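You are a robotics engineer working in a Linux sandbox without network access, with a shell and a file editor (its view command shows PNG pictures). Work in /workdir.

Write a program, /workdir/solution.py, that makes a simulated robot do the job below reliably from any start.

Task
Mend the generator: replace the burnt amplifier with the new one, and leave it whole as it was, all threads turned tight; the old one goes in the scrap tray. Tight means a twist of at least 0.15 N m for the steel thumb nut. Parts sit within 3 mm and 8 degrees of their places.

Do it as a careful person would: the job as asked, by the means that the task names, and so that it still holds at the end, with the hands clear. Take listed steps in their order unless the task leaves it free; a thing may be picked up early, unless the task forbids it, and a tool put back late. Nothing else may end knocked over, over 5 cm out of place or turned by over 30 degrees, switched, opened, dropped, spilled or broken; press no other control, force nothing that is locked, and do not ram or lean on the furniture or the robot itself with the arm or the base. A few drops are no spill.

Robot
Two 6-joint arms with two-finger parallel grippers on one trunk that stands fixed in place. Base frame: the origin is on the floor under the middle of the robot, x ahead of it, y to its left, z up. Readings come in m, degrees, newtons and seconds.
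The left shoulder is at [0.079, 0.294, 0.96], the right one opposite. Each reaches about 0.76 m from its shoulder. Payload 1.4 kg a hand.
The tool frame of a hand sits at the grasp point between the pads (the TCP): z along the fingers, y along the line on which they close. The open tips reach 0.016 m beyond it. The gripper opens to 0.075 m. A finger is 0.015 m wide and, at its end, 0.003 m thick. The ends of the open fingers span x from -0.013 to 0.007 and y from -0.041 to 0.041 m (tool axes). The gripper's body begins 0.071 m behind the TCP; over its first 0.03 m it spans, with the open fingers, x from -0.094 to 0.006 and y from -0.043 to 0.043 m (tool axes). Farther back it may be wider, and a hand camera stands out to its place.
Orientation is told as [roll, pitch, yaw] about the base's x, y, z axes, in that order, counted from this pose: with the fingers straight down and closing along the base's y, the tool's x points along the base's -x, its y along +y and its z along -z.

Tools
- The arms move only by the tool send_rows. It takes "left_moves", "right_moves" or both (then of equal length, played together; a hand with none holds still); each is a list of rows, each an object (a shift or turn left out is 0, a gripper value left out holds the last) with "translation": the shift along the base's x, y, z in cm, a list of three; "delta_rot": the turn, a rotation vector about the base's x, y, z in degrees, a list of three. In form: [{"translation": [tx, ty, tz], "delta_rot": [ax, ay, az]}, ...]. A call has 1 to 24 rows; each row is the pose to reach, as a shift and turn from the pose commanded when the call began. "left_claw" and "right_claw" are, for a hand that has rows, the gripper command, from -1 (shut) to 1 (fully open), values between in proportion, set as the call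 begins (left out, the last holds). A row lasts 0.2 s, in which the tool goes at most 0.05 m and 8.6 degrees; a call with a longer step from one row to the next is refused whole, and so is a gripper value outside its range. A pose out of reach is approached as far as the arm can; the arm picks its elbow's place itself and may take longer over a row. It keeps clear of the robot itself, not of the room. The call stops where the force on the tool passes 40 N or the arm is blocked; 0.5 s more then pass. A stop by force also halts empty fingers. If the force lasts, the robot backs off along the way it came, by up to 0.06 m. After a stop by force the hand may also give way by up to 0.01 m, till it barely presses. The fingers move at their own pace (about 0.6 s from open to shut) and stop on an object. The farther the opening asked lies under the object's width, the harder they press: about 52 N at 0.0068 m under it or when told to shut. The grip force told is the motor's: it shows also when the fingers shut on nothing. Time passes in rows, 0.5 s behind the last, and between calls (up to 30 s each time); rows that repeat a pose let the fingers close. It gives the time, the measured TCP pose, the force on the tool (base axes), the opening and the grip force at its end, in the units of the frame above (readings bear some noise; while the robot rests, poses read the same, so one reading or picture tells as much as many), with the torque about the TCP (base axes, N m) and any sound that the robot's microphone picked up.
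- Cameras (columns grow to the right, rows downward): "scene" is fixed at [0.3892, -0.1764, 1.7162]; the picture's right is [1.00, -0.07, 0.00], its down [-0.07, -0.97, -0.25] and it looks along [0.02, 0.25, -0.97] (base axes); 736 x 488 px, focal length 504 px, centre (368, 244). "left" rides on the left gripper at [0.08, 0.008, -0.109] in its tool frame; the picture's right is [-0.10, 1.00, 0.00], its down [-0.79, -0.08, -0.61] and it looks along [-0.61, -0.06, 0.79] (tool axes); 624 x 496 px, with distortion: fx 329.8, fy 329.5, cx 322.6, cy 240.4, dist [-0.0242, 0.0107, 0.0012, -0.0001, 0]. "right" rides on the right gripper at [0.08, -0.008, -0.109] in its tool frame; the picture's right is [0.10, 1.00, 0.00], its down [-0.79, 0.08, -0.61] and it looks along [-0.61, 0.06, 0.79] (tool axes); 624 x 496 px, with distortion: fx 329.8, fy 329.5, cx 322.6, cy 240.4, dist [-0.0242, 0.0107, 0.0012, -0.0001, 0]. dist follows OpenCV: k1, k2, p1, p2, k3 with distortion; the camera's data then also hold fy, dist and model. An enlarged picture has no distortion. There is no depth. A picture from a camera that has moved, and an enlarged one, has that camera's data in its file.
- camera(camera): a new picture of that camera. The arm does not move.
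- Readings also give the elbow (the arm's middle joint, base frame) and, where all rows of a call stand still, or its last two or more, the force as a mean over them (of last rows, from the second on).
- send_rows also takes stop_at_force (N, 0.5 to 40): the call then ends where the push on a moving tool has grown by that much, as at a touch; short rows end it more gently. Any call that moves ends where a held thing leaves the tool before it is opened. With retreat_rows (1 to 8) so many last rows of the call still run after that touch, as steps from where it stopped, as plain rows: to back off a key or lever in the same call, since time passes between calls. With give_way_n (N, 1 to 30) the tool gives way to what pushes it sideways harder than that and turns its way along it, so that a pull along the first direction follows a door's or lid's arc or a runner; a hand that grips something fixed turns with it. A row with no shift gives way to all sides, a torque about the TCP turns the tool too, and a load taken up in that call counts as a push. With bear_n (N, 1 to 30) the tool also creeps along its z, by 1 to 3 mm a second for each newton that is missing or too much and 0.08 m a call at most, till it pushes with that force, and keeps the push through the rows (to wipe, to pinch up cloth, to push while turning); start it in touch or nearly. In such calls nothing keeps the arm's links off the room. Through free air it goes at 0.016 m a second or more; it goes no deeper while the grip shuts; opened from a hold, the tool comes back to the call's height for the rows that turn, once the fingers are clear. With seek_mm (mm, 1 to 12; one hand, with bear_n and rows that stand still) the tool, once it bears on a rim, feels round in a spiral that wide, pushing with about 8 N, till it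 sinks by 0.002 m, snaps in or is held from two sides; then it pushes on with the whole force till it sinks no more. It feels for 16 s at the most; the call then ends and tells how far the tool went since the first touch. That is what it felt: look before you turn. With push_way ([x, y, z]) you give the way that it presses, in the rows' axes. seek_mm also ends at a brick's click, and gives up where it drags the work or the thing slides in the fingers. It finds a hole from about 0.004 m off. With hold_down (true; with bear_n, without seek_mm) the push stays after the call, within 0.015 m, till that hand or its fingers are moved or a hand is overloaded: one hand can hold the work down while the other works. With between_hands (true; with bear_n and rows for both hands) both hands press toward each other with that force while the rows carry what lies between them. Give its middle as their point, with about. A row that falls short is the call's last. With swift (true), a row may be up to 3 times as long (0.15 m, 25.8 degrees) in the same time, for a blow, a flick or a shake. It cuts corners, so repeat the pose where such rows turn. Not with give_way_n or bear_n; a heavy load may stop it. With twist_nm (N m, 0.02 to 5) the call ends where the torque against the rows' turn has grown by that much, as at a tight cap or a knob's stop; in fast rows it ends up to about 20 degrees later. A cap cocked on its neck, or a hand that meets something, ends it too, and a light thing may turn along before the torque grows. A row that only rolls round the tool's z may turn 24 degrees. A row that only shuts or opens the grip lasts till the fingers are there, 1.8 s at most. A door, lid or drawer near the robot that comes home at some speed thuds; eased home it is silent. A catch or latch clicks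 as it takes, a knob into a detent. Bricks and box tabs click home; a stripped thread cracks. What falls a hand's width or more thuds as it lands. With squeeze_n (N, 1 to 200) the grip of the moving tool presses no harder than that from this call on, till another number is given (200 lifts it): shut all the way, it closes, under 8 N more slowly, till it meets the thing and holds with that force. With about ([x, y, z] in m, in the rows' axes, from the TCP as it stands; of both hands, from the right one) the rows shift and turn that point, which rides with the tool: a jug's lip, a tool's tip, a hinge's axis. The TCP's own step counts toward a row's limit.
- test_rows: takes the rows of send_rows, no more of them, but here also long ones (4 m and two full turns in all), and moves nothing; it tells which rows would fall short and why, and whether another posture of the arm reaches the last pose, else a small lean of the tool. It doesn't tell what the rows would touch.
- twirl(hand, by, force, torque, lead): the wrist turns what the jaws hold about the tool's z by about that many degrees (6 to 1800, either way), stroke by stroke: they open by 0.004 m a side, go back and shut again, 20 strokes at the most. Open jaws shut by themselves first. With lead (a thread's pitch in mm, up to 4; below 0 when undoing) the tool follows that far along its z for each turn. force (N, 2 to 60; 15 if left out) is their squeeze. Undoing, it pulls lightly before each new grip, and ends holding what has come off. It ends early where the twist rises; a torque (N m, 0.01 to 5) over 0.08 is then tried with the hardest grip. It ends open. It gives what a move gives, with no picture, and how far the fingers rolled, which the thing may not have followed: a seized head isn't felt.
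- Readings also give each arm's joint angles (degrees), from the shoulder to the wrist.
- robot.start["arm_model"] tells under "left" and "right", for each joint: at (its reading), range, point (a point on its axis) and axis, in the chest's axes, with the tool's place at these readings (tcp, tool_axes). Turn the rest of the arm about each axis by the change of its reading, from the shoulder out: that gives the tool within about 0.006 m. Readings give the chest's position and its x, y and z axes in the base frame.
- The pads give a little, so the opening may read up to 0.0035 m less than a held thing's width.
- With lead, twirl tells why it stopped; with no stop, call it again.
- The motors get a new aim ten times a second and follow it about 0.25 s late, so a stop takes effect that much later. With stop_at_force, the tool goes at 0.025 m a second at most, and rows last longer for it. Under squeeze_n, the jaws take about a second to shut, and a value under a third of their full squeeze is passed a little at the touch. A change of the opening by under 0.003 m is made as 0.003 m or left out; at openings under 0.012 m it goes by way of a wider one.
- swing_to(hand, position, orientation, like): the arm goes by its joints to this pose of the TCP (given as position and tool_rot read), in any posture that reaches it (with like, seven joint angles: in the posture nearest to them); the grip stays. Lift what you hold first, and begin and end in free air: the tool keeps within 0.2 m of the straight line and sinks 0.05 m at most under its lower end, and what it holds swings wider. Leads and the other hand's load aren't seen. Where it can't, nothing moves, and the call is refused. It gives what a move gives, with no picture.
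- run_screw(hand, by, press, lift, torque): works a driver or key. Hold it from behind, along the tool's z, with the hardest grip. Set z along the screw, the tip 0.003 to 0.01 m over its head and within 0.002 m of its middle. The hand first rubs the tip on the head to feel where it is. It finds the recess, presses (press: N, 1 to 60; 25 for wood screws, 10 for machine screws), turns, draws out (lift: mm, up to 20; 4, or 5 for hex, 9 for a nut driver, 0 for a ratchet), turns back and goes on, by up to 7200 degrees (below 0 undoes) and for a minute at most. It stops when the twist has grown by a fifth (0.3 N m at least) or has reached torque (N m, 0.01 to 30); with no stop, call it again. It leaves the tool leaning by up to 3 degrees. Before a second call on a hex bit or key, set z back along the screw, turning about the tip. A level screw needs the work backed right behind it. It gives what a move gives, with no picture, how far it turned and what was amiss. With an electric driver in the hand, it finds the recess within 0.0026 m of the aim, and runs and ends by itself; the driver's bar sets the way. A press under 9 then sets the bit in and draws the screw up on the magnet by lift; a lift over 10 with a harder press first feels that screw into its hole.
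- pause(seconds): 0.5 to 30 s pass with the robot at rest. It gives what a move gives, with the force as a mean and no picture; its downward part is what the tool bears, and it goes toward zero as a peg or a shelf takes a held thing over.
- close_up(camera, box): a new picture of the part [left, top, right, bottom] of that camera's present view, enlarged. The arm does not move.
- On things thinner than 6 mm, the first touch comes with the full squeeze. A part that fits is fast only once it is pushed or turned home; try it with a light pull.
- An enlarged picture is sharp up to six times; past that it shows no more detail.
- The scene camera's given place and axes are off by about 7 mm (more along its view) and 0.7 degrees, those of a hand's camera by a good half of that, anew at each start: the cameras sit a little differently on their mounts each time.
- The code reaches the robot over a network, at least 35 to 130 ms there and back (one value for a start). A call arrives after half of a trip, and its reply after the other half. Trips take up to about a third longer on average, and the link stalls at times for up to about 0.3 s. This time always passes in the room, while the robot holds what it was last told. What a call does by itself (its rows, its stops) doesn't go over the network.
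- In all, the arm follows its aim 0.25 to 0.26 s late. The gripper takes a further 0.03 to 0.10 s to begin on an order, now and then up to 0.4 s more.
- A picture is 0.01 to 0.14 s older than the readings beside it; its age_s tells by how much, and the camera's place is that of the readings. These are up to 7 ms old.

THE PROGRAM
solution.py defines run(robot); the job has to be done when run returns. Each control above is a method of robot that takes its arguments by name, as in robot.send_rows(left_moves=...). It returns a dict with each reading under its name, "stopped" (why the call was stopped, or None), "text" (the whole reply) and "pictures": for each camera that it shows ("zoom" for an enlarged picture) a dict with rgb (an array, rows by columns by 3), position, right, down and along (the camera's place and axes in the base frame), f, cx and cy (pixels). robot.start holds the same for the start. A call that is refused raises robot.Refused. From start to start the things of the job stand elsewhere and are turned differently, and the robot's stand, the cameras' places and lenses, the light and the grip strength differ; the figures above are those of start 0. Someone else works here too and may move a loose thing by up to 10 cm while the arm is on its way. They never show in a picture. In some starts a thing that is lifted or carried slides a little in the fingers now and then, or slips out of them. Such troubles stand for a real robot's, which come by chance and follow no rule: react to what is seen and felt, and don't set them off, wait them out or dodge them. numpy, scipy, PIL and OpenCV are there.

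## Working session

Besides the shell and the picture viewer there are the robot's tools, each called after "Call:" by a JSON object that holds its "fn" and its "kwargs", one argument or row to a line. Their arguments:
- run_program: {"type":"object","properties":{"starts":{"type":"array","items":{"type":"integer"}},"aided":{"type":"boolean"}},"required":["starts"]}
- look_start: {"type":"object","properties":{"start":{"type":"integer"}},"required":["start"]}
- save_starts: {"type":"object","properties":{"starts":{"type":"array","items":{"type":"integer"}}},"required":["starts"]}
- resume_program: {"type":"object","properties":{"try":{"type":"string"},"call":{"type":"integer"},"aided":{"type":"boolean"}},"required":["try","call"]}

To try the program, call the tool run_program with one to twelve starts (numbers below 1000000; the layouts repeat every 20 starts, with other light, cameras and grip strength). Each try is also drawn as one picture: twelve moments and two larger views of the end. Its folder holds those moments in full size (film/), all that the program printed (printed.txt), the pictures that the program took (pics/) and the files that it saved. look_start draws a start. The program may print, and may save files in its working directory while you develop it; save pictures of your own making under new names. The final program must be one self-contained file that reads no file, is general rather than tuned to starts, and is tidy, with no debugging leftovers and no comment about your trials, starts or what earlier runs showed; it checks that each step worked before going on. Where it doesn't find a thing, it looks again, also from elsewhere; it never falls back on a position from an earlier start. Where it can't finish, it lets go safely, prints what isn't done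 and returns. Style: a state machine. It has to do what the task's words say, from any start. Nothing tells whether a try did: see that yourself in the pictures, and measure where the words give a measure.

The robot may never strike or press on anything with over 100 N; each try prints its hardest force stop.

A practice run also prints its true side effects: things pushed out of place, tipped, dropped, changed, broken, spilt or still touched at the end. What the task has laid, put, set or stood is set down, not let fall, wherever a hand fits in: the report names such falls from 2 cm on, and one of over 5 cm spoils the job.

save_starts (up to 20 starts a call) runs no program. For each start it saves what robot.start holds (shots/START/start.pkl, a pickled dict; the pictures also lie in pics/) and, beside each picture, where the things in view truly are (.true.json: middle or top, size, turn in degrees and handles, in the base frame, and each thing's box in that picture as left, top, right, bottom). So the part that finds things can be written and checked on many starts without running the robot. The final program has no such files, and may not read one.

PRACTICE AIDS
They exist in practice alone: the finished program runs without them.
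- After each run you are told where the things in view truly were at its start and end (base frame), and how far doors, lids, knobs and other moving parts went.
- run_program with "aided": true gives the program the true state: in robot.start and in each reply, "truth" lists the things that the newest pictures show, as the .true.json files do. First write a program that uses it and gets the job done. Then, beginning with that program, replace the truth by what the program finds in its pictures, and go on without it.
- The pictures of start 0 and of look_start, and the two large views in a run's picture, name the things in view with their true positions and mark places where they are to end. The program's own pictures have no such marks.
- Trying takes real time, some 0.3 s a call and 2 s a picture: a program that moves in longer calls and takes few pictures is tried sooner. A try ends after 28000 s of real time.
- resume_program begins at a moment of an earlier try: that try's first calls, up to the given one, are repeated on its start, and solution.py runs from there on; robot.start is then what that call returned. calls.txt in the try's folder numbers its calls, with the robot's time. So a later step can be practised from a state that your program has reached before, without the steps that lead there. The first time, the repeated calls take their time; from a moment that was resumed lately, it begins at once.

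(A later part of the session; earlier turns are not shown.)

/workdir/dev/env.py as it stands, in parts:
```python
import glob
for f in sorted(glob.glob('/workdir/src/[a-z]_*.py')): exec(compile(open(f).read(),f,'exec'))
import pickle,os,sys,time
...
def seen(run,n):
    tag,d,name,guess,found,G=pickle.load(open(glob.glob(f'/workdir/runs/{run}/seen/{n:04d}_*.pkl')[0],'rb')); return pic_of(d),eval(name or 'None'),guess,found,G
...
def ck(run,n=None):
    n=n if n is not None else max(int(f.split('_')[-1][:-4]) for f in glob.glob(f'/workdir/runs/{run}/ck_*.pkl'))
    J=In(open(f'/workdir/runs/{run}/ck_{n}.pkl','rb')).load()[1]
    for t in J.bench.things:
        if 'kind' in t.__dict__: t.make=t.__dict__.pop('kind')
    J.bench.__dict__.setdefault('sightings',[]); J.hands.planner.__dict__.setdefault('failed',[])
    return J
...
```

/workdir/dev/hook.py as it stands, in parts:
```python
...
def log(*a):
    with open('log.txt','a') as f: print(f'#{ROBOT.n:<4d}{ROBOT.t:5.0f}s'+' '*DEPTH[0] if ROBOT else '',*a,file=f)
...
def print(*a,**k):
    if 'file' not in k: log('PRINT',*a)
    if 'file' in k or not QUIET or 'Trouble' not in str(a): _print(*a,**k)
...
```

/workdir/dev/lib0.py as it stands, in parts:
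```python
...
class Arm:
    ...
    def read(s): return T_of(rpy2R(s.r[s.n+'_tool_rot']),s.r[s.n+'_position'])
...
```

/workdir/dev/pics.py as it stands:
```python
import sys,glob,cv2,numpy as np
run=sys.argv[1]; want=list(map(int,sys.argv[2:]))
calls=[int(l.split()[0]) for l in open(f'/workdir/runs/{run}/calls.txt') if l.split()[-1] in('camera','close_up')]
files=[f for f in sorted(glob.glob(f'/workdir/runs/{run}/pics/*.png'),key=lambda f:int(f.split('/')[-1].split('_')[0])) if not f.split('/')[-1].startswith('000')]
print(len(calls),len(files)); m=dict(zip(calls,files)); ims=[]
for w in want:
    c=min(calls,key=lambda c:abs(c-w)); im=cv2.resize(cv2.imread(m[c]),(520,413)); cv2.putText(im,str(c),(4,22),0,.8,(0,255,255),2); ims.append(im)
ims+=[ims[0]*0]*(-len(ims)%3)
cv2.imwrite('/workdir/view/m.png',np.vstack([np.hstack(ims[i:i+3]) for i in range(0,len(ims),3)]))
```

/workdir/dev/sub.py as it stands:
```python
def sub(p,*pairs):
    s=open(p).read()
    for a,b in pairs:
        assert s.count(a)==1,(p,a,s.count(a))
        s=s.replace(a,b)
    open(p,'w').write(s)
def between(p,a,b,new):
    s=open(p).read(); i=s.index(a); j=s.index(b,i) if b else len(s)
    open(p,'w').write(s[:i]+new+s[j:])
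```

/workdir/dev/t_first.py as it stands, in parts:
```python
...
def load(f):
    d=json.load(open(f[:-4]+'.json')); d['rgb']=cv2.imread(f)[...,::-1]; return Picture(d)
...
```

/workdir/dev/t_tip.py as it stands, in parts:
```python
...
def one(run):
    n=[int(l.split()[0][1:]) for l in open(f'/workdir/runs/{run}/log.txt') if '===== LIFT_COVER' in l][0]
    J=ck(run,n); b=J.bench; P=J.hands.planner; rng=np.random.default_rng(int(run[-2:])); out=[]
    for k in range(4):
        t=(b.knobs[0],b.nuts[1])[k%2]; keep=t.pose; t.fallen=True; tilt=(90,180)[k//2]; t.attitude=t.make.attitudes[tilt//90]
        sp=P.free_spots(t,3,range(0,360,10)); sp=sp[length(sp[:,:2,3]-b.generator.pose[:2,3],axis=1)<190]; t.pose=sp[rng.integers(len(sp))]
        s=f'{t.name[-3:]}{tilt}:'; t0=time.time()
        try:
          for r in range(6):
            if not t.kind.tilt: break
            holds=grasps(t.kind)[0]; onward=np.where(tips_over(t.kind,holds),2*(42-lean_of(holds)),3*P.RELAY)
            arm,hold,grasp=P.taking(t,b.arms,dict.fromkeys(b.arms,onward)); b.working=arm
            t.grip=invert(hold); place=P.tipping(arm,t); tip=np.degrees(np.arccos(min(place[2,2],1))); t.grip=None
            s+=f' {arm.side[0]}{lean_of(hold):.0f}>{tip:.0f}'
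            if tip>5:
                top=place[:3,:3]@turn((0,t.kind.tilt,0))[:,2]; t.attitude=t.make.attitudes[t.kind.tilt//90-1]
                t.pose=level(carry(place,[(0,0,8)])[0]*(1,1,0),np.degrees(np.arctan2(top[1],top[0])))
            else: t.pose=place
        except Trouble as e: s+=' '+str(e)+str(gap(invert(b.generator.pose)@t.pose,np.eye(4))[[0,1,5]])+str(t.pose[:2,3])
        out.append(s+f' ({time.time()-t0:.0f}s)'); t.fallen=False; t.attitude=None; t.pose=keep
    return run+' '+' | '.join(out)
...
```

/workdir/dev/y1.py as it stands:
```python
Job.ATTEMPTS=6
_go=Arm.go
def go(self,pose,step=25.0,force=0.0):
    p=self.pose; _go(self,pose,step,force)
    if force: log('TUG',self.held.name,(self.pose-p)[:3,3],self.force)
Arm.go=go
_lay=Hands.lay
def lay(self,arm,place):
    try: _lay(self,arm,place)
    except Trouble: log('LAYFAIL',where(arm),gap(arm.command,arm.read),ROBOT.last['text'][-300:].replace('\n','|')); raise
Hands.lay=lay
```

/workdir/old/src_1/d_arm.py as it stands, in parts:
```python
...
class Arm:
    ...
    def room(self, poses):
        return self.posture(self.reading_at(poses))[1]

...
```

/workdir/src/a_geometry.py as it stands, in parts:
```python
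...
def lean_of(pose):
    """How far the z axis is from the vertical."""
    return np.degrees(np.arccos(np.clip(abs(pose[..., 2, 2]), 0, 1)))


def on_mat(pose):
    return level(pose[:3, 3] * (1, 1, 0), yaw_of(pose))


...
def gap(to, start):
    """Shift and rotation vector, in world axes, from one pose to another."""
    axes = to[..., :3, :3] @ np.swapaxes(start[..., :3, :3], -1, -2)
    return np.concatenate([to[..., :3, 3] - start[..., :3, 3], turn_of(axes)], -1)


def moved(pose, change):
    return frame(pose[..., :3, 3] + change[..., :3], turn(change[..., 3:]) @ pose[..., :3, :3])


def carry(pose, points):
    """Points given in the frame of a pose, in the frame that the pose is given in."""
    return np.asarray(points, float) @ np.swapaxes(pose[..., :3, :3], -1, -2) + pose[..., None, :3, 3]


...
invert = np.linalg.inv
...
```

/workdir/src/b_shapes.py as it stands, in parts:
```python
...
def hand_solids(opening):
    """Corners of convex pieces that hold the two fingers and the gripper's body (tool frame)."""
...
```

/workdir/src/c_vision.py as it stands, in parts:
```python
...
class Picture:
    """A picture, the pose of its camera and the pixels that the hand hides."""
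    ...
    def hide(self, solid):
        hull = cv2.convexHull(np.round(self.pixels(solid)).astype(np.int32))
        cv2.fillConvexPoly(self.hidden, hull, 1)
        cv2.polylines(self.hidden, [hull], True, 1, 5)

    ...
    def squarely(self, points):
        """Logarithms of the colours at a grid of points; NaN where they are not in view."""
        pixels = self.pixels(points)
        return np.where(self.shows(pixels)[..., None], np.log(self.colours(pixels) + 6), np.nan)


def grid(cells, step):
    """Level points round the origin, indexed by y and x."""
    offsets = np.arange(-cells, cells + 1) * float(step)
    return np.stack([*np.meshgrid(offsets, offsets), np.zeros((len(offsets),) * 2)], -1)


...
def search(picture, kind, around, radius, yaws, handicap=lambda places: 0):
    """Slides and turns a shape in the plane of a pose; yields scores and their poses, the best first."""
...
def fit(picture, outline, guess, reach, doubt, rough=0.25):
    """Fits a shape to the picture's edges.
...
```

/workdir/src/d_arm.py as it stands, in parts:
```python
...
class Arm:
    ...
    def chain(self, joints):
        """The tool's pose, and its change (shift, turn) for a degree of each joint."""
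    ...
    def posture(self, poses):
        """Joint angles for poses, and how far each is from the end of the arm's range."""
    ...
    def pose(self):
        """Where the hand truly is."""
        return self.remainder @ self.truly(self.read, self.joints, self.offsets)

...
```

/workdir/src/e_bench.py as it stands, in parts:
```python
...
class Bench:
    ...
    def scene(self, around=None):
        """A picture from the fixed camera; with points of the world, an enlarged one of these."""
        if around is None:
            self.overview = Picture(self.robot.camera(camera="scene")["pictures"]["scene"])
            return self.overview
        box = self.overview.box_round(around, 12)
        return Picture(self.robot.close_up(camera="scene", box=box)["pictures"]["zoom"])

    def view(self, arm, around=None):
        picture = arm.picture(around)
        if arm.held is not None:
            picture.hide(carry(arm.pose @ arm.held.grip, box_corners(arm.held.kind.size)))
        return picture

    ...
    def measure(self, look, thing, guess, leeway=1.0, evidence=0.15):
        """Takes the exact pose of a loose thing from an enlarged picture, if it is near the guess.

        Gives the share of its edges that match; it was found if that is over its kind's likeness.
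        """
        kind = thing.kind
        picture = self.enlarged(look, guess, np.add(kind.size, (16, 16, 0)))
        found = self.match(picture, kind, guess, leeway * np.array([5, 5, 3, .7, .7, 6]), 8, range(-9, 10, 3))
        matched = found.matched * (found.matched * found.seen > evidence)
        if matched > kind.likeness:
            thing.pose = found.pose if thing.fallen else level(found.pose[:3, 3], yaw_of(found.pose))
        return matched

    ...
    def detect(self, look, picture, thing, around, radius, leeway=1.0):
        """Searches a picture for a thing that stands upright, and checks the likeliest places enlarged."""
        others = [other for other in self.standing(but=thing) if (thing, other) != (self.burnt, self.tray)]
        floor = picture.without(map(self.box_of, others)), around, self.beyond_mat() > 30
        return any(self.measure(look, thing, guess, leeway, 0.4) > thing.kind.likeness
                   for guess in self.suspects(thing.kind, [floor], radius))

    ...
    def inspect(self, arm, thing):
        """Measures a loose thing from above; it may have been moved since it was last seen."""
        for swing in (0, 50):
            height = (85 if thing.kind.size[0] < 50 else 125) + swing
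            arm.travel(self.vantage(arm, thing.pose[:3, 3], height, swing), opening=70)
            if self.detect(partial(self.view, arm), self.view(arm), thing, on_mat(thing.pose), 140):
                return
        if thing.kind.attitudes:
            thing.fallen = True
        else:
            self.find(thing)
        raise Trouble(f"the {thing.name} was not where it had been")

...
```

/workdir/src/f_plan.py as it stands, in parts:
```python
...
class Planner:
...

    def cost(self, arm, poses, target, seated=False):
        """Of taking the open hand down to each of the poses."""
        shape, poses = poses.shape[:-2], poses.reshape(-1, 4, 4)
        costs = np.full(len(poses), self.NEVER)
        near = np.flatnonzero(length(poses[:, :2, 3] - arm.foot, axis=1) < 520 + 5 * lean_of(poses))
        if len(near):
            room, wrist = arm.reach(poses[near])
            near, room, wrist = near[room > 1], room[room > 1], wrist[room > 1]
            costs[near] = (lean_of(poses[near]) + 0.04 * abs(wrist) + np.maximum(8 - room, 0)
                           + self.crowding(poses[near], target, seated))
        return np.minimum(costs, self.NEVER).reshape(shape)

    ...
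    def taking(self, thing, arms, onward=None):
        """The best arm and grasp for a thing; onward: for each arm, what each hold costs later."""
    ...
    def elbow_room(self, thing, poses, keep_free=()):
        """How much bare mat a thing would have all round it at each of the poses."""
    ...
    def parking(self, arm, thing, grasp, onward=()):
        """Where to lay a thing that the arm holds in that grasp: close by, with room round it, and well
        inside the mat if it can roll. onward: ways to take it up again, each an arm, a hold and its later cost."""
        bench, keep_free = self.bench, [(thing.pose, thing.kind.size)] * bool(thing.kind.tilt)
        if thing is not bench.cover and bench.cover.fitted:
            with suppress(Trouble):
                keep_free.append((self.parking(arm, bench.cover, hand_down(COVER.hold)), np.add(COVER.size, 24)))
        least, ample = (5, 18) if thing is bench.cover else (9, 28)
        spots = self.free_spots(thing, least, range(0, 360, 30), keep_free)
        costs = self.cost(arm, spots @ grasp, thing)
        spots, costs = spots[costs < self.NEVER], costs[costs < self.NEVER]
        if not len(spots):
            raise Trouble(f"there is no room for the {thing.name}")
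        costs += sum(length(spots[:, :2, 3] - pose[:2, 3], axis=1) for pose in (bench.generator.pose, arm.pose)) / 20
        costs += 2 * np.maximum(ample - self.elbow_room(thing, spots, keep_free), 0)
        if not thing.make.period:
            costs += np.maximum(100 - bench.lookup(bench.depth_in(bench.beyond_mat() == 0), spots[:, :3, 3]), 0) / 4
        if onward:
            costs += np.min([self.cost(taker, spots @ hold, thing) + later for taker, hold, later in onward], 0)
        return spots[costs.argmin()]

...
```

View /workdir/view/m.png

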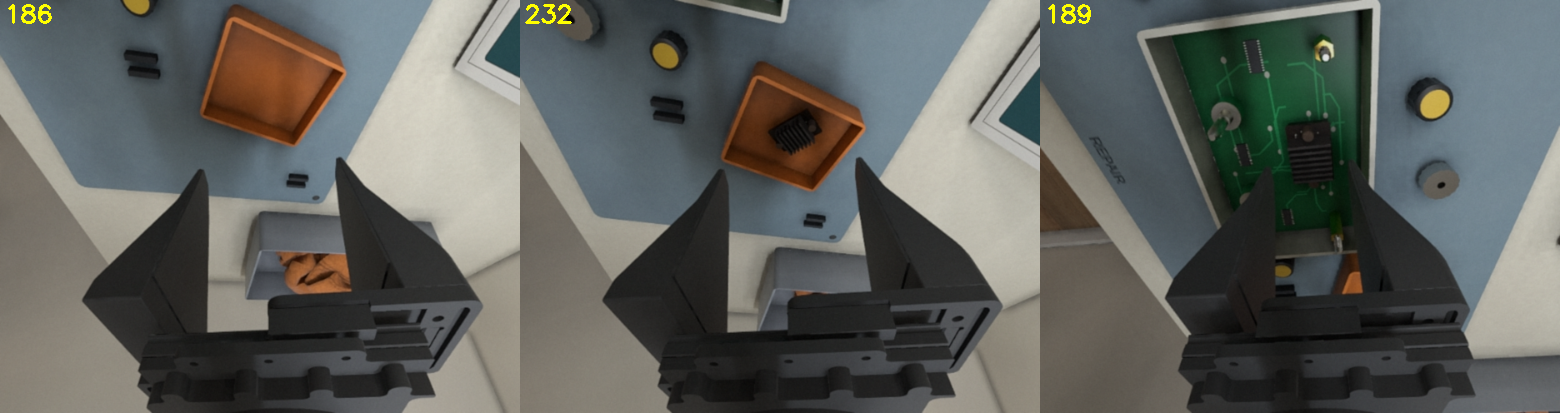

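```bash
cd /workdir && cat > dev/t1.py <<'EOF'
exec(open('/workdir/dev/env.py').read())
run='055_start141'
J=ck(run,235); b=J.bench; arm=b.arms[0]
p0,k,guess,found0,G=seen(run,233)
ref=fit(p0,k.outline,found0,4,[10,10,10,5,5,5],1).pose
print('ref',gap(ref,found0))
for c in (187,210,233):
    p,k,guess,found,G=seen(run,c)
    f=found
    for _ in range(3): F=fit(p,k.outline,f,4,[20,20,20,10,10,10],1); f=F.pose
    cam=ref@invert(f)@p.pose
    hand=cam@invert(arm.mount); assumed=p.pose@invert(arm.mount)
    j0=arm.posture(assumed)[0]; j1=arm.posture(hand)[0]
    print(c,F.matched,'hand gap',gap(hand,assumed),'joints',j0,j1-j0,'lean',lean_of(assumed),lean_of(hand))
print(arm.axes, arm.pivots, arm.zero, arm.tool)
EOF
python3 dev/t1.py; grep -h "surprise" runs/0{47,50,55}_*/log.txt | awk '{n=substr($1,2)+0; if (n>30) print}' | cut -c1-150 | head -40
```

```text
ref [ 0.  -0.  -0.  -0.  -0.1  0. ]
187 0.896774193548387 hand gap [ 11.4 -10.   15.2  -1.3  -3.   -1.1] joints [28.9 56.7 45.1 66.8 90.1 -0.4] [ 0.5  0.9 -5.   0.9  0.1 -0.7] lean 11.422624001245413 14.66351680463527
210 1.0 hand gap [ 2.5 -3.3  1.3  0.1 -0.  -0.2] joints [28.9 48.2 59.6 59.7 90.3  0.4] [ 0.2  1.2 -2.4  1.2  0.1 -0. ] lean 12.477262226576013 12.464900078975466
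233 1.0 hand gap [ 0.  0.  0. -0.  0. -0.] joints [28.4 56.3 46.8 65.6 89.3  0.4] [-0.  0. -0.  0. -0. -0.] lean 11.313664581513294 11.31313570641378
[[ 0.   0.  -1. ]
 [ 0.2  1.   0. ]
 [ 0.2  1.   0. ]
 [ 0.2  1.   0. ]
 [ 1.  -0.2 -0. ]
 [ 0.   0.   1. ]] [[ 60.  300.  173.2]
 [ 79.5 295.6 214.1]
 [119.1 286.6 475. ]
 [364.7 231.2 459.9]
 [401.8 222.9 385.1]
 [362.5 231.4 350.6]] [12.7  8.8 98.3 74.  89.4 12.7] [[ -1.   -0.   -0.  315.6]
 [  0.    1.   -0.  230.7]
 [  0.   -0.   -1.  220.6]
 [  0.    0.    0.    1. ]]
#265   597s  sight r surprise [ 0.4 -0.4 -2.5  0.2  0.1 -0.1] 
#551  1199s   sight l surprise [ 0.1 -0.3 -0.5  1.   0.2  0.1] hand[-30.5 -27.9  60.2] y30 l1 F[-1.4  1.   3.1] Mz-0.05 op20.4 part[-0.9  0.1  0.7] ti
#390   834s   sight l surprise [ 0.5 -2.1  1.5 -0.1 -0.2 -0.1] hand[59.6 27.5 72.8] y-0 l1 F[-7.7  4.4 -0.9] Mz0.03 op23.4 part[ 0.7 -0.6 14.5] tilt[-
#60    106s  sight l surprise [-2.7 -1.4  0.8  0.   0.1 -0.2] 
#328   691s  sight l surprise [-0.7 -0.8  0.4 -0.  -0.8 -0.7] 
#367   804s  sight l surprise [-0.7 -1.   0.1  0.2 -0.9 -0.4] 
#402   861s  sight l surprise [ 2.5 -0.2 -0.9 -0.8  0.3  0.2] 
#406   869s  sight l surprise [-2.8 -0.6  0.9  0.2 -0.1 -0.3] 
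#42     80s  sight l surprise [ 2.7  0.5  0.4  0.1 -0.1  0.1] 
#184   404s  sight r surprise [ 2.5 -1.6 -0.5 -0.  -0.  -0.4] 
#355   723s  sight l surprise [-1.  -1.5  2.7  0.3 -0.9 -0.2] 
#495  1053s   sight l surprise [ 0.1  0.3  1.4 -1.1  0.   0.1] hand[-28.8 -27.1  61.5] y30 l1 F[-0.9  0.4  2.1] Mz0.01 op20.5 part[1.2 0.3 1.2] tilt[-
#500  1063s  sight l surprise [ 0.5  0.2 -1.2  1.1  0.1  0. ] 
#453   927s   sight l surprise [-0.1 -1.1  0.8 -0.3  1.4 -0.1] hand[-27.9 -27.2  81.4] y30 l1 F[ 0.3 -0.7 -0.3] Mz0.03 op20.4 part[ 0.9 -0.2 22.1] til
#204   459s  sight r surprise [-2.4 -1.4 -1.8 -0.2 -0.  -0.4] 
#389   802s  sight l surprise [-1.3 -2.3  0.8  0.3  0.3 -0.3] 
#263   590s   sight l surprise [ 2.   3.7 -0.2 -0.   0.2  0.4] 
#448   948s  sight l surprise [-0.1  2.5 -0.6 -0.6  0.1  0.1] 
#452   955s  sight l surprise [-1.2 -2.   1.9  0.6 -0.8 -0.1] 
#496  1071s  sight l surprise [-0.1  1.3 -0.7 -0.9  0.9 -0.3] 
#559  1176s  sight l surprise [-2.5 -2.5  0.5  0.7  0.3 -0.4] 
#350   698s  sight l surprise [ 0.4 -1.3 -0.5  0.9 -0.5  0.1] 
#309   628s   sight r surprise [ 2.3 -2.3  0.8  0.3 -0.1 -0.3] 
#501  1033s  sight l surprise [ 0.8 -1.  -1.4 -1.  -0.2 -0.4] 
#534  1084s  sight l surprise [-0.7 -0.4 -0.6  0.3 -1.   0. ] 
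#363   770s  sight l surprise [-0.4 -0.3 -0.1  0.5 -1.  -0.4] 
#393   813s  sight l surprise [ 1.  -2.1 -1.4  0.3  0.7 -0.5] 
#461   961s   sight l surprise [ 0.1 -2.5  1.6  0.1  0.5  0. ] hand[-28.5 -29.5  82.1] y30 l1 F[-2.3  1.  -0.6] Mz-0.02 op20.6 part[ 1.7 -1.4 22.2] ti
#485   992s   sight l surprise [ 0.   0.6 -0.4  1.3  0.2  0.2] hand[-30.  -28.6  60. ] y30 l2 F[ 2.1 -2.   4.6] Mz-0.04 op20.6 part[-0.3 -0.3  0.5] ti
#491  1005s  sight l surprise [-0.3  0.4 -0.5 -1.4 -0.4 -0.2] 
#460   949s  sight l surprise [ 0.   1.1  0.3 -1.  -0.4 -0. ] 
#376   790s  sight l surprise [ 0.1 -0.6 -0.1  0.3 -0.6  0.9] 
#404   835s  sight l surprise [ 0.2  0.9 -0.8 -0.8  0.8  0.2] 
#451   954s  sight l surprise [-0.1 -0.7 -0.2  0.9 -0.7 -0. ] 
#317   666s  sight l surprise [ 0.7  0.2 -0.6 -0.4  0.8  0.4] 
#462   975s   sight l surprise [-1.3 -1.   2.2  0.6  0.4  0.1] hand[-31.2 -29.9  84. ] y30 l1 F[ 1.1 -1.  -0.3] Mz0.02 op20.5 part[-1.4 -1.7 23.1] til
#474   991s   sight l surprise [ 0.4 -0.  -0.3  1.  -0.  -0.1] hand[-30.5 -28.9  62.1] y30 l2 F[-1.   0.6  2.8] Mz0.00 op20.5 part[-0.6 -0.4  1.2] til
#479  1000s  sight l surprise [ 0.1  1.4 -0.6 -1.  -0.3  0.2] 
#366   747s  sight l surprise [-0.2  1.  -1.4 -0.6  0.9 -0. ] 
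#208   482s  sight r surprise [-2.2 -1.7 -1.7 -0.2  0.  -0.5] 
```

```bash
cd /workdir && cat > dev/t1.py <<'EOF'
exec(open('/workdir/dev/env.py').read())
import json
from scipy.optimize import minimize
run='055_start141'
calls=[int(l.split()[0]) for l in open(f'/workdir/runs/{run}/calls.txt') if l.split()[-1] in('camera','close_up')]
files=[f for f in sorted(glob.glob(f'/workdir/runs/{run}/pics/*.png'),key=lambda f:int(f.split('/')[-1].split('_')[0])) if not f.split('/')[-1].startswith('000')]
m=dict(zip(calls,files))
J=ck(run,235); b=J.bench; arm=b.arms[0]
def whole(c):
    d=json.load(open(m[c].replace('.png','.json'))); d['rgb']=cv2.imread(m[c])[...,::-1]; p=Picture(d); p.pose=seen(run,c+1)[0].pose
    hand=p.pose@invert(arm.mount)
    for s in hand_solids(70): p.hide(carry(hand,s))
    return p,hand
A,hA=whole(186); B,hB=whole(232)
pts=np.array([530,40,0])+grid(130,1.5)
def g(p):
    c=p.squarely(pts); return c[...,0]-c[...,2],c.mean(-1)
gb=g(B)
j=arm.posture(hA)[0]; sl=arm.chain(j)[1]
def cost(d,blur=0):
    A.pose=moved(hA,d@sl)@arm.mount; ga=g(A)
    return np.nanmean(np.minimum(abs(ga[0]-gb[0]),.3))+np.nanmean(np.minimum(abs(ga[1]-gb[1]-np.nanmedian(ga[1]-gb[1])),.3))
for k in (1,2,3):
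    ds=np.arange(-10,10,.25); cs=[cost(np.eye(6)[k]*d) for d in ds]; d0=np.eye(6)[k]*ds[np.argmin(cs)]
    r=minimize(cost,d0,method='Powell'); print(k,ds[np.argmin(cs)],round(min(cs),4),r.x,round(r.fun,4))
EOF
python3 dev/t1.py; grep -n "measure: scrap tray True" runs/0{47,50,55}_*/log.txt | grep -E " 13.8 | -5.9 " | cut -c1-200
```

```text
1 -4.0 0.1356 [ 0.3 -2.  -0.4 -2.8 -0.1 -1.1] 0.0963
2 -4.5 0.1076 [ 0.4 -0.  -4.5 -0.   0.1 -0.7] 0.0929
3 -7.0 0.1252 [-0.5 -2.2  0.3 -3.6 -1.2 -2.3] 0.0993
runs/047_start116/log.txt:10:#19     34s measure: scrap tray True m=0.95 s=0.69 G[ 158.6   73.6   -5.9   -0.5    2.2 -138.4] d[-7.1 -0.2 -5.9]
runs/050_start125/log.txt:11:#20     34s measure: scrap tray True m=1.00 s=0.51 G[239.6  43.5  13.8  -2.1  -2.8  89.8] d[-5.1  5.9 13.8]
runs/055_start138/log.txt:10:#19     35s measure: scrap tray True m=1.00 s=0.81 G[ 254.5   43.3   -1.    -0.1    0.1 -179.5] d[ 1.4 -5.9 -1. ]
```

```bash
cd /workdir && ls runs/055_start140 | head -30; ls runs/055_start140/pics | head -8; ls runs/055_start140/film; grep -n "knob" runs/055_start140/log.txt | cut -c1-190; grep -n "shut_on" runs/055_start140/log.txt | tail -4 | cut -c1-200
```

```text
calls.txt
ck_0.pkl
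ck_127.pkl
ck_187.pkl
ck_207.pkl
ck_254.pkl
ck_29.pkl
ck_296.pkl
ck_320.pkl
ck_346.pkl
ck_402.pkl
ck_41.pkl
ck_436.pkl
ck_494.pkl
ck_522.pkl
ck_564.pkl
ck_577.pkl
ck_72.pkl
film
film.png
log.txt
pics
printed.txt
seen
solution.py
000_left.json
000_left.png
000_right.json
000_right.png
000_scene.json
000_scene.png
001_scene.json
001_scene.png
00_0s.png
01_36s.png
02_82s.png
03_143s.png
04_201s.png
05_286s.png
06_399s.png
07_564s.png
08_738s.png
09_913s.png
10_1072s.png
11_1223s.png
19:#41     84s take pitch knob
25:#47     96s   TUG pitch knob [-1.8  0.6 10.7] [-0.6 -0.5 -2.4]
28:#56    113s take volume knob
34:#63    127s   TUG volume knob [-2.8  2.7 17.1] [ 0.2  0.4 -2.2]
184:#494  1075s fit_part pitch knob
185:#494  1075s  insert pitch knob
186:#494  1075s   take pitch knob .
188:#494  1075s    inspect L pitch knob
189:#497  1078s     measure: pitch knob True m=1.00 s=1.00 G[-8.7 86.3 -1.8 -0.1 -0.  -0.2] d[ 0.5 -0.1 -1.8]
191:#499  1082s    measure: pitch knob True m=1.00 s=1.00 G[-9.  85.1 -2.  -0.1 -0.1 -0.2] d[-1.1 -0.6 -0.2]
192:#505  1096s    measure: pitch knob True m=1.00 s=1.00 G[-8.7 83.4 -2.1 -0.1 -0.2 -0.2] d[-1.  -1.4 -0.1]
199:#522  1123s  offset_of: pitch knob [-0.1 -0.1  0.3 -0.1 -0.  -0. ] m=1.00 s=1.00 true 
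200:#522  1123s ===== fit_part volume knob
201:#522  1123s fit_part volume knob
202:#522  1123s  insert volume knob
203:#522  1123s   take volume knob .
205:#522  1123s    inspect L volume knob
206:#525  1126s     measure: volume knob True m=1.00 s=1.00 G[124.7  75.4  -1.3  -0.1  -0.   29.8] d[-0.1 -1.  -1.3]
208:#528  1133s    measure: volume knob True m=1.00 s=1.00 G[123.8  74.2  -1.7  -0.    0.   29.8] d[-1.5 -0.2 -0.4]
209:#531  1140s    measure: volume knob True m=1.00 s=1.00 G[123.6  73.8  -1.4  -0.    0.1  29.8] d[-0.5 -0.1  0.3]
217:#564  1191s  offset_of: volume knob [ 0.  -0.1 -0.4 -0.1 -0.  -0. ] m=1.00 s=1.00 true 
173:#444   954s  shut_on: hand[57.3 29.3 65.5] y134 l0 F[-1.2  1.6  0.2] Mz0.02 op23.7 part[-0.1  0.6  5.4] tilt[0.1 0. ] y133.9
193:#506  1098s    shut_on: hand[-8.9 84.8 15.8] y30 l0 F[-0.6  0.4 -0.3] Mz-0.03 op20.4
210:#532  1141s    shut_on: hand[123.8  74.3  17.5] y135 l0 F[-1.  -0.5  0.2] Mz-0.01 op20.7
221:#569  1200s  shut_on: hand[-0.3 13.3 58.9] y90 l0 F[ 4.2 -0.6  4.3] Mz-0.13 op46.8
```

```bash
cd /workdir && sed -n 19,37p runs/055_start140/log.txt | cut -c1-200; sed -n 200,218p runs/055_start140/log.txt | cut -c1-200; python3 dev/pics.py 055_start140 497 522 525 531 535 564
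```

```text
#41     84s take pitch knob
#41     84s  taking: left yaw30 lean0
#41     84s  taking: left yaw30 lean0
#46     95s  shut_on: hand[-29.8 -28.2  59.1] y30 l0 F[-1.7  1.6 -0.5] Mz0.02 op20.7 part[ 0.1 -0.2  0.1] tilt[0.1 0. ] y-0.4
#46     95s  pull_out L
#47     96s   !! heard: pop
#47     96s   TUG pitch knob [-1.8  0.6 10.7] [-0.6 -0.5 -2.4]
#51    105s lay L G[-10  93   0]y-0l0
#53    107s  regard: True m=1.00 s=0.96 grip[-0.1 -0.1 19.4] tilt[ 0.2 -0.1] moved[ 0.1 -0.2 -0.4  0.  -0.2  0. ]
#56    113s take volume knob
#56    113s  taking: left yaw-15 lean0
#56    113s  taking: left yaw-15 lean0
#62    126s  !! heard: pop
#62    126s  shut_on: hand[ 30.9 -28.1  57.5] y-15 l0 F[ 0.4 -1.4  1. ] Mz0.03 op20.7 part[0.2 0.1 0. ] tilt[ 0.2 -0.1] y-0.2
#62    126s  pull_out L
#63    127s   TUG volume knob [-2.8  2.7 17.1] [ 0.2  0.4 -2.2]
#67    135s lay L G[58 95  0]y30l0
#69    137s  regard: True m=1.00 s=0.96 grip[ 0.5 -0.2 18.1] tilt[0.2 0. ] moved[ 0.1 -0.3 -0.6 -0.1 -0.2 -0. ]
#72    143s ===== UNDO_NUTS
#522  1123s ===== fit_part volume knob
#522  1123s fit_part volume knob
#522  1123s  insert volume knob
#522  1123s   take volume knob .
#522  1123s    taking: left yaw-30 lean0
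#522  1123s    inspect L volume knob
#525  1126s     measure: volume knob True m=1.00 s=1.00 G[124.7  75.4  -1.3  -0.1  -0.   29.8] d[-0.1 -1.  -1.3]
#525  1126s    taking: left yaw105 lean0
#528  1133s    measure: volume knob True m=1.00 s=1.00 G[123.8  74.2  -1.7  -0.    0.   29.8] d[-1.5 -0.2 -0.4]
#531  1140s    measure: volume knob True m=1.00 s=1.00 G[123.6  73.8  -1.4  -0.    0.1  29.8] d[-0.5 -0.1  0.3]
#532  1141s    shut_on: hand[123.8  74.3  17.5] y135 l0 F[-1.  -0.5  0.2] Mz-0.01 op20.7
#535  1146s   regard: True m=1.00 s=1.00 grip[ 0.1 -0.2 18.5] tilt[ 0.  -0.1] moved[ 0.1 -0.1  0.6  0.1  0.1  0. ]
#546  1163s   trial 0 land [-2.8 -1.3] rest [-2.8 -1.4 10.6]
#549  1167s   regard: True m=1.00 s=1.00 grip[ 0.2 -0.2 18.4] tilt[-0.1 -0.1] moved[-0.  -0.1  0.1 -0.1  0.  -0. ]
#558  1180s   trial 1 land [-0.5  0.4] rest [0.2 0.4 0.6]
#559  1185s   !! heard: snap
#560  1188s   push_home: True [ 0.6 -0.8 -0.6]
#564  1191s  offset_of: volume knob [ 0.  -0.1 -0.4 -0.1 -0.  -0. ] m=1.00 s=1.00 true 
#564  1191s ===== PUT_BACK
183 183
```

View /workdir/view/m.png

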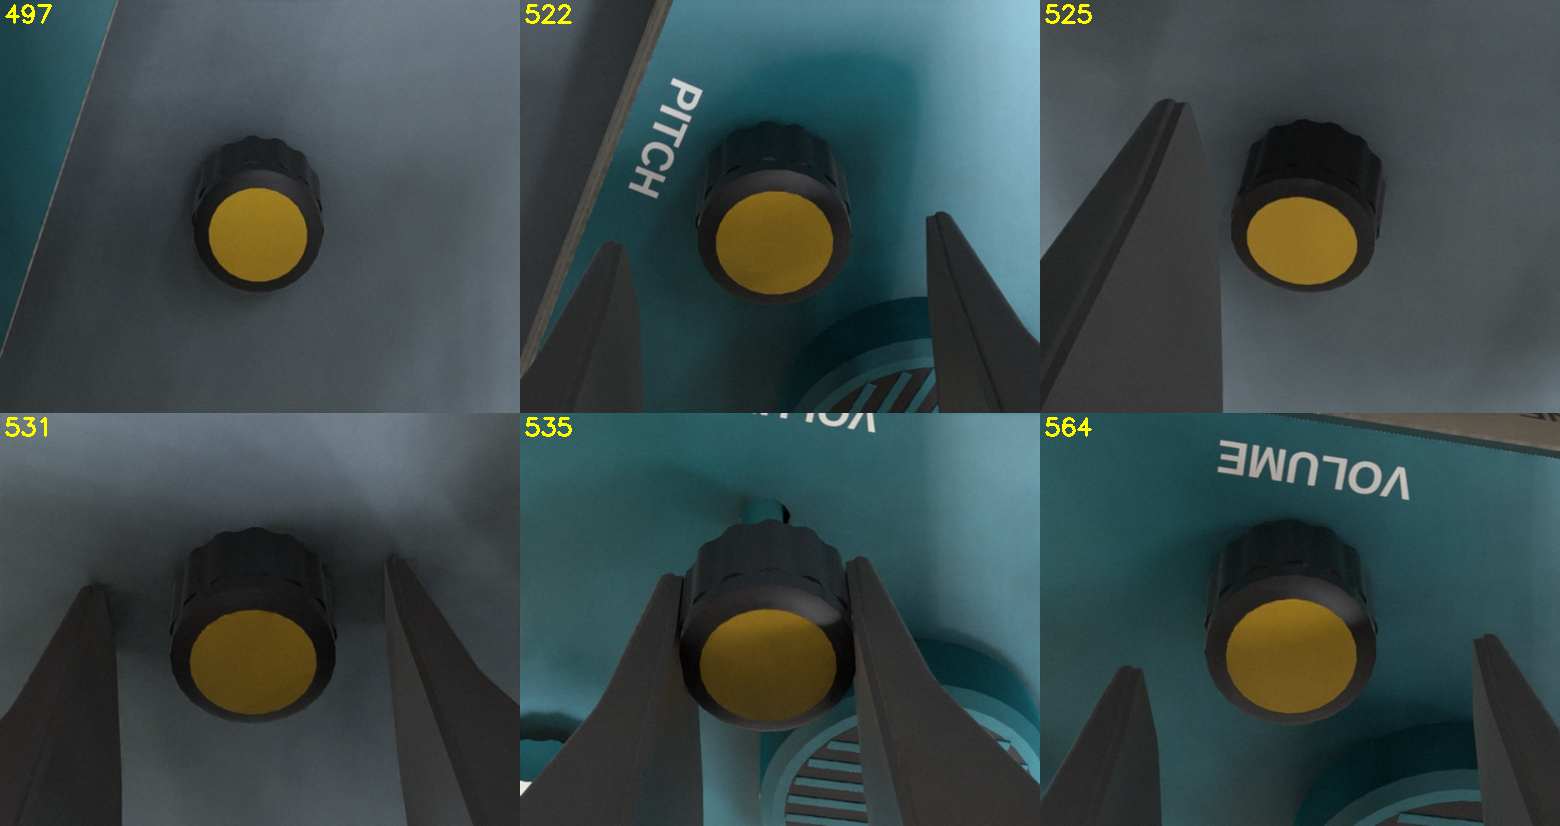

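```bash
cd /workdir && cp -r src old/src_055 && for f in runs/055_*/log.txt; do grep -A1 "heard: pop" $f | grep -c shut_on; done | tr '\n' ' '; echo; python3 - <<'EOF'
exec(open('dev/sub.py').read())
sub('src/f_plan.py',
('''    def cost(self, arm, poses, target, seated=False):
        """Of taking the open hand down to each of the poses."""''','''    def cost(self, arm, poses, target, seated=False, spare=1):
        """Of taking the open hand down to each of the poses, with so many degrees to spare in the joints."""'''),
('''axis=1) < 520 + 5 * lean_of(poses))''','''axis=1) < 523 - 3 * spare + 5 * lean_of(poses))'''),
('''near[room > 1], room[room > 1], wrist[room > 1]''','''near[room > spare], room[room > spare], wrist[room > spare]'''),
('''        costs = self.cost(arm, spots @ grasp, thing)
        spots, costs''','''        costs = self.cost(arm, spots @ grasp, thing, spare=4)
        spots, costs'''),
('''            costs += np.min([self.cost(taker, spots @ hold, thing) + later for taker, hold, later in onward], 0)''',
'''            costs += np.min([self.cost(taker, spots @ hold, thing, spare=4) + later
                             for taker, hold, later in onward], 0)'''))
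sub('src/e_bench.py',
('''        matched = found.matched * (found.matched * found.seen > evidence)
''','''        afloat = abs(found.pose[2, 3] - guess[2, 3]) > 10 * leeway
        matched = found.matched * (found.matched * found.seen > evidence and not afloat)
'''))
EOF
grep -h "measure: .* True" runs/0{47,50,55}_*/log.txt | sed -E 's/.*measure: (.*) True.* d\[(.*)\]/\2 \1/' | awk '{z=$3<0?-$3:$3; if (z>5.0) print}'
```

```text
0 0 0 0 0 0 1 0 0 0 0 0 
  3.6  -1.8 -11.  generator
-0.4 -4.9  6.6 generator
  0.7   3.1 -11.5 generator
 -0.3   5.3 -23.  generator
-7.1 -0.2 -5.9 scrap tray
 -4.9   3.7 -22.5 generator
-2.1 -3.  11.  generator
 0.4 -7.   8.  generator
-5.1  5.9 13.8 scrap tray
 0.2 -3.8  7.1 generator
-0.4 -5.8  9.8 generator
-0.8 -2.3  6.4 generator
-1.5  5.9  5.9 generator
 -5.5 -27.1  10.5 generator
 20.3  -1.5 -11.7 generator
17.5  3.5 -6.8 generator
-1.5  1.6  6.8 generator
 14.8   1.2 -14.8 generator
 11.3  -5.5 -14.8 scrap tray
 -1.    3.4 -14.7 generator
-0.   1.4 -6.2 generator
```

```bash
cd /workdir && cat > dev/t1.py <<'EOF'
import sys
SRC=sys.argv[1]
exec(open('/workdir/dev/env.py').read().replace('/workdir/src/',f'/workdir/{SRC}/'))
import re
for run in sorted(glob.glob('/workdir/runs/05[05]_*'))+sorted(glob.glob('/workdir/runs/047_*')):
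    run=run.split('/')[-1]; L=open(f'/workdir/runs/{run}/log.txt').read()
    m=re.search(r'#(\d+) .*===== LIFT_COVER',L)
    if not m: continue
    J=ck(run,int(m[1])); b=J.bench; P=J.hands.planner
    arm,hold,_=P.taking(b.cover,b.arms)
    try: s=P.parking(arm,b.cover,hold); print(run,(invert(b.generator.pose)@s)[:2,3],P.elbow_room(b.cover,s))
    except Trouble as e: print(run,e)
EOF
python3 dev/t1.py src > /tmp/a.txt & python3 dev/t1.py old/src_055 > /tmp/b.txt; wait; diff /tmp/a.txt /tmp/b.txt; wc -l /tmp/a.txt
```

```text
35 /tmp/a.txt
```

```bash
cd /workdir && python3 - <<'EOF'
exec(open('dev/sub.py').read())
sub('src/e_bench.py',
('''        afloat = abs(found.pose[2, 3] - guess[2, 3]) > 10 * leeway
        matched = found.matched * (found.matched * found.seen > evidence and not afloat)
''','''        matched = found.matched * (found.matched * found.seen > evidence)
'''),
('''        """Measures a loose thing from above; it may have been moved since it was last seen."""
''','''        """Measures a loose thing from above, for it may have been moved; twice if it does not seem to be on the mat."""
'''),
('''            if self.detect(partial(self.view, arm), self.view(arm), thing, on_mat(thing.pose), 140):
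                return
''','''            found = self.detect(partial(self.view, arm), self.view(arm), thing, on_mat(thing.pose), 140)
            if found and (swing or abs(thing.pose[2, 3]) < 8):
                return
'''))
EOF
awk 'length>120 {print FILENAME": "FNR}' src/*.py; cat dev/z7.py; cat dev/drops.py; cat dev/mk.sh
```

```text
Job.ATTEMPTS=9; QUIET=True
DROPPED={}; RNG=[None]; ODDS={'knob':.5,'nut':.5,'cover':.5,'amplifier':1}
_travel=Arm.travel
def travel(self,pose,*a,**k):
    t=self.held
    if t is None or t.fallen or t.name.split()[-1] not in ODDS: return _travel(self,pose,*a,**k)
    if RNG[0] is None: RNG[0]=np.random.default_rng(int(abs(self.mount[0,3])*1e6))
    r=RNG[0]; back=JOB.state.name.startswith(('FIT','TIGHT'))
    if t.name in DROPPED or not back and DROPPED.setdefault(t.name+'?',r.uniform())>ODDS[t.name.split()[-1]]: return _travel(self,pose,*a,**k)
    DROPPED[t.name]=1; small=t.kind.size[0]<50
    here=aloft(self.pose); way=(aloft(pose)-here)[:3,3]; u=way/length(way)
    at=frame(way*r.uniform(0,.9))@here
    for _ in range(20):
        w=r.uniform(0,(40 if r.uniform()<.5 else 8) if small else 8)*turn(r.uniform(0,360)*UP)[0]; P=moved(at,np.r_[0,0,0,w])
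        if self.reach(P[None])[0][0]>2: break
    else: P=at
    _travel(self,frame(-25*u)@P)
    try: self.send([self.aim(frame(k*u)@P) for k in (-15,-5,5,15)],t.kind.width+6)
    except Trouble: pass
    self.grip(0); log('DROP',t.name,brief(self.pose)); JOB.failures[JOB.state]=0; raise Trouble('injected')
Arm.travel=travel
_recover2=Job.recover
def recover2(self):
    if self.failures[self.state]>=5:
        b=self.bench
        for t in list(b.things):
            if t.fallen and t.grip is None and t.kind.size[0]<30 and t.make.size[0]<30:
                log('GIVEN UP',t.name); print('gave up',t.name); t.fallen=False; t.attitude=None; self.failures[self.state]=0
                for l in (b.knobs,b.nuts,b.things):
                    if t in l: l.remove(t)
        if self.failures[self.state]>=6: print('halted in',self.state.name); raise Halt()
    _recover2(self)
Job.recover=recover2
_seek=Bench.seek; MISSES=Counter()
def seek(self,t):
    try: _seek(self,t)
    except Trouble: JOB.failures[JOB.state]+=2; raise
Bench.seek=seek
import re,sys,glob
# one line per drop: what was seen, done and what went wrong
pat=sys.argv[2] if len(sys.argv)>2 else '.'
for d in sorted(glob.glob(f'/workdir/runs/{sys.argv[1]}*')):
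    out=None
    def flush():
        if out and re.search(pat,out): print(out[:int(sys.argv[3]) if len(sys.argv)>3 else 260])
    for l in open(d+'/log.txt'):
        m=re.match(r'#(\d+)\s+\d+s\s*(.*)',l)
        if not m: continue
        n,t=m.groups()
        if t.startswith('rescue ') and (out is None or t[7:] not in out[:32]):
            flush(); out=f'{d[-3:].strip("t")} #{n} {t[7:].replace("amplifier","amp") if 0 else t[7:]}:'; first=True; cs=[]
        if out is None:
            if t.startswith('PRINT Trouble') and 'injected' not in t and re.search(pat,'other'): print(d[-3:].strip("t"),'#'+n,'other',t[17:130])
            continue
        if t.startswith('recognise'): cs.append(float(re.search(r'c=(\S+)',t)[1]))
        if t.startswith('SPOT'):
            g=re.match(r'SPOT .*? (\d+) True (\d+) \[(.*?)\] l(\d+) TRUTH (.*)',t)
            if g:
                v=[round(float(x)) for x in g[3].split()]; T=eval(g[5]); near=[x for x in T if abs(x[0][0]-v[0])+abs(x[0][1]-v[1])<40]
                out+=f' <{g[2]}{"+"+g[4] if int(g[4])>9 else ""}{"/"+str(near[0][2]) if near else "/FALSE"} {max(cs):.2f}'.replace(' 0.',' .')+(f'@{v[0]},{v[1]},{v[2]}' if first else '')+'>'; first=False
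            else: out+=' x' if ' 160 ' in t else ' X'
            cs=[]
        if t.startswith('tipping'): out+=' '+t.split()[1]
        if t.startswith('PRINT Trouble'): out+=' !'+'_'.join(t.split(': ')[1].replace('the ','').split()[-4:]).rstrip('.')[:22]
        if t.startswith(('RESCUED','GIVEN')): out+=' '+t.split()[0]; flush(); out=None
    flush()
#!/bin/sh
cd /workdir; cat src/[a-z]_*.py > solution.py; if [ -n "$1" ]; then cat dev/hook.py "$@" >> solution.py; fi; python3 -m py_compile solution.py
```

```bash
cd /workdir && grep -h "PRINT Trouble" runs/04[4-9]_*/log.txt runs/05*_*/log.txt | sed -E 's/^#[0-9]+ +[0-9]+s +PRINT //; s/row [0-9]+/row N/; s/(left|right) (arm|hand|nut)/\2/g; s/(pitch|volume) //' | cut -c1-140 | sort | uniq -c | sort -rn; ls -d runs/04[4-9]_* runs/05*_* | wc -l; grep -l "PRINT Trouble.*left the tool\|slipped" runs/0[3-5]*_*/log.txt | wc -l
```

```text
      7 Trouble in 'put the cover on': the cover does not go in.
      6 Trouble in 'pull off the knobs': the knob does not come off.
      4 Trouble in 'turn the nuts on tight': the nut has been moved.
      4 Trouble in 'put the cover on': the arm stopped: stopped in row N (hand): the held thing left the tool; the commanded pose is now the measure
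      2 Trouble in 'turn the nuts on tight': the nut cannot be held as needed.
      2 Trouble in 'plug in the new amplifier': the new amplifier has been moved.
      1 Trouble in 'turn the nuts on tight': the arm stopped: stopped in row N (hand): the force on the tool passed its limit at 40 N (the readings 
      1 Trouble in 'put the generator back in its place': the arm stopped: stopped in row N (hand): the held thing left the tool; the commanded pose
      1 Trouble in 'put the cover on': the cover has been moved.
      1 Trouble in 'put the cover on': something is in the way of the cover.
      1 Trouble in 'put the cover on': no hand can get at the cover.
      1 Trouble in 'push the knobs on': the knob has been moved.
      1 Trouble in 'lift off the cover': the arm stopped: stopped in row N (hand): the held thing left the tool; the commanded pose is now the measu
      1 Trouble in 'lay the burnt amplifier in the scrap tray': the burnt amplifier is not in the scrap tray.
      1 Trouble in 'lay the burnt amplifier in the scrap tray': something is in the way of the burnt amplifier.
      1 Trouble in 'bring the generator within reach': the arm stopped: stopped in row N (hand): the held thing left the tool; the commanded pose is
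56
16
```

```bash
cd /workdir && dev/mk.sh dev/y1.py && echo built
```

```text
built
```

```bash
cd /workdir && for f in $(grep -l "PRINT Trouble.*left the tool\|slipped" runs/*/log.txt); do grep -q "DROP\|injected" $f || grep -H "PRINT Trouble.*\(left the tool\|slipped\)" $f | sed -E 's/runs\/(.*)\/log.txt:#([0-9]+) +[0-9]+s +PRINT Trouble in/\1 \2/' | cut -c1-110; done; grep -c "does not go in" runs/04[4-9]_*/log.txt runs/05*_*/log.txt | grep -v ":0"
```

```text
018_start0 98 'undo the nuts': the left arm stopped: stopped in row 12 (left hand): the held thing left the to
018_start0 139 'undo the nuts': the left arm stopped: stopped in row 15 (left hand): the held thing left the t
018_start6 152 'undo the nuts': the left arm stopped: stopped in row 17 (left hand): the held thing left the t
018_start6 164 'undo the nuts': the left arm stopped: stopped in row 8 (left hand): the held thing left the to
026_start26 44 'bring the generator within reach': the left arm stopped: stopped in row 8 (left hand): the hel
026_start33 41 'pull off the knobs': the left arm stopped: stopped in row 11 (left hand): the held thing left 
029_start46 182 'lift off the cover': the left arm stopped: stopped in row 13 (left hand): the held thing left
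033_start50 183 'lift off the cover': the left arm stopped: stopped in row 8 (left hand): the held thing left 
033_start56 172 'undo the nuts': the left arm stopped: stopped in row 8 (left hand): the held thing left the t
038_start98 348 'lay the burnt amplifier in the scrap tray': the left arm stopped: stopped in row 9 (left hand
043_start98 101 'undo the nuts': the left arm stopped: stopped in row 21 (left hand): the held thing left the 
044_start107 238 'put the cover on': the left arm stopped: stopped in row 6 (left hand): the held thing left t
044_start108 197 'lift off the cover': the left arm stopped: stopped in row 4 (left hand): the held thing left
044_start98 285 'put the cover on': the left arm stopped: stopped in row 5 (left hand): the held thing left th
047_start116 36 'bring the generator within reach': the left arm stopped: stopped in row 9 (left hand): the he
050_start125 508 'put the generator back in its place': the left arm stopped: stopped in row 5 (left hand): th
050_start129 365 'put the cover on': the right arm stopped: stopped in row 7 (right hand): the held thing left
055_start142 264 'put the cover on': the left arm stopped: stopped in row 5 (left hand): the held thing left t
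runs/044_start105/log.txt:6
runs/047_start105/log.txt:1
runs/048_start105/log.txt:1
```

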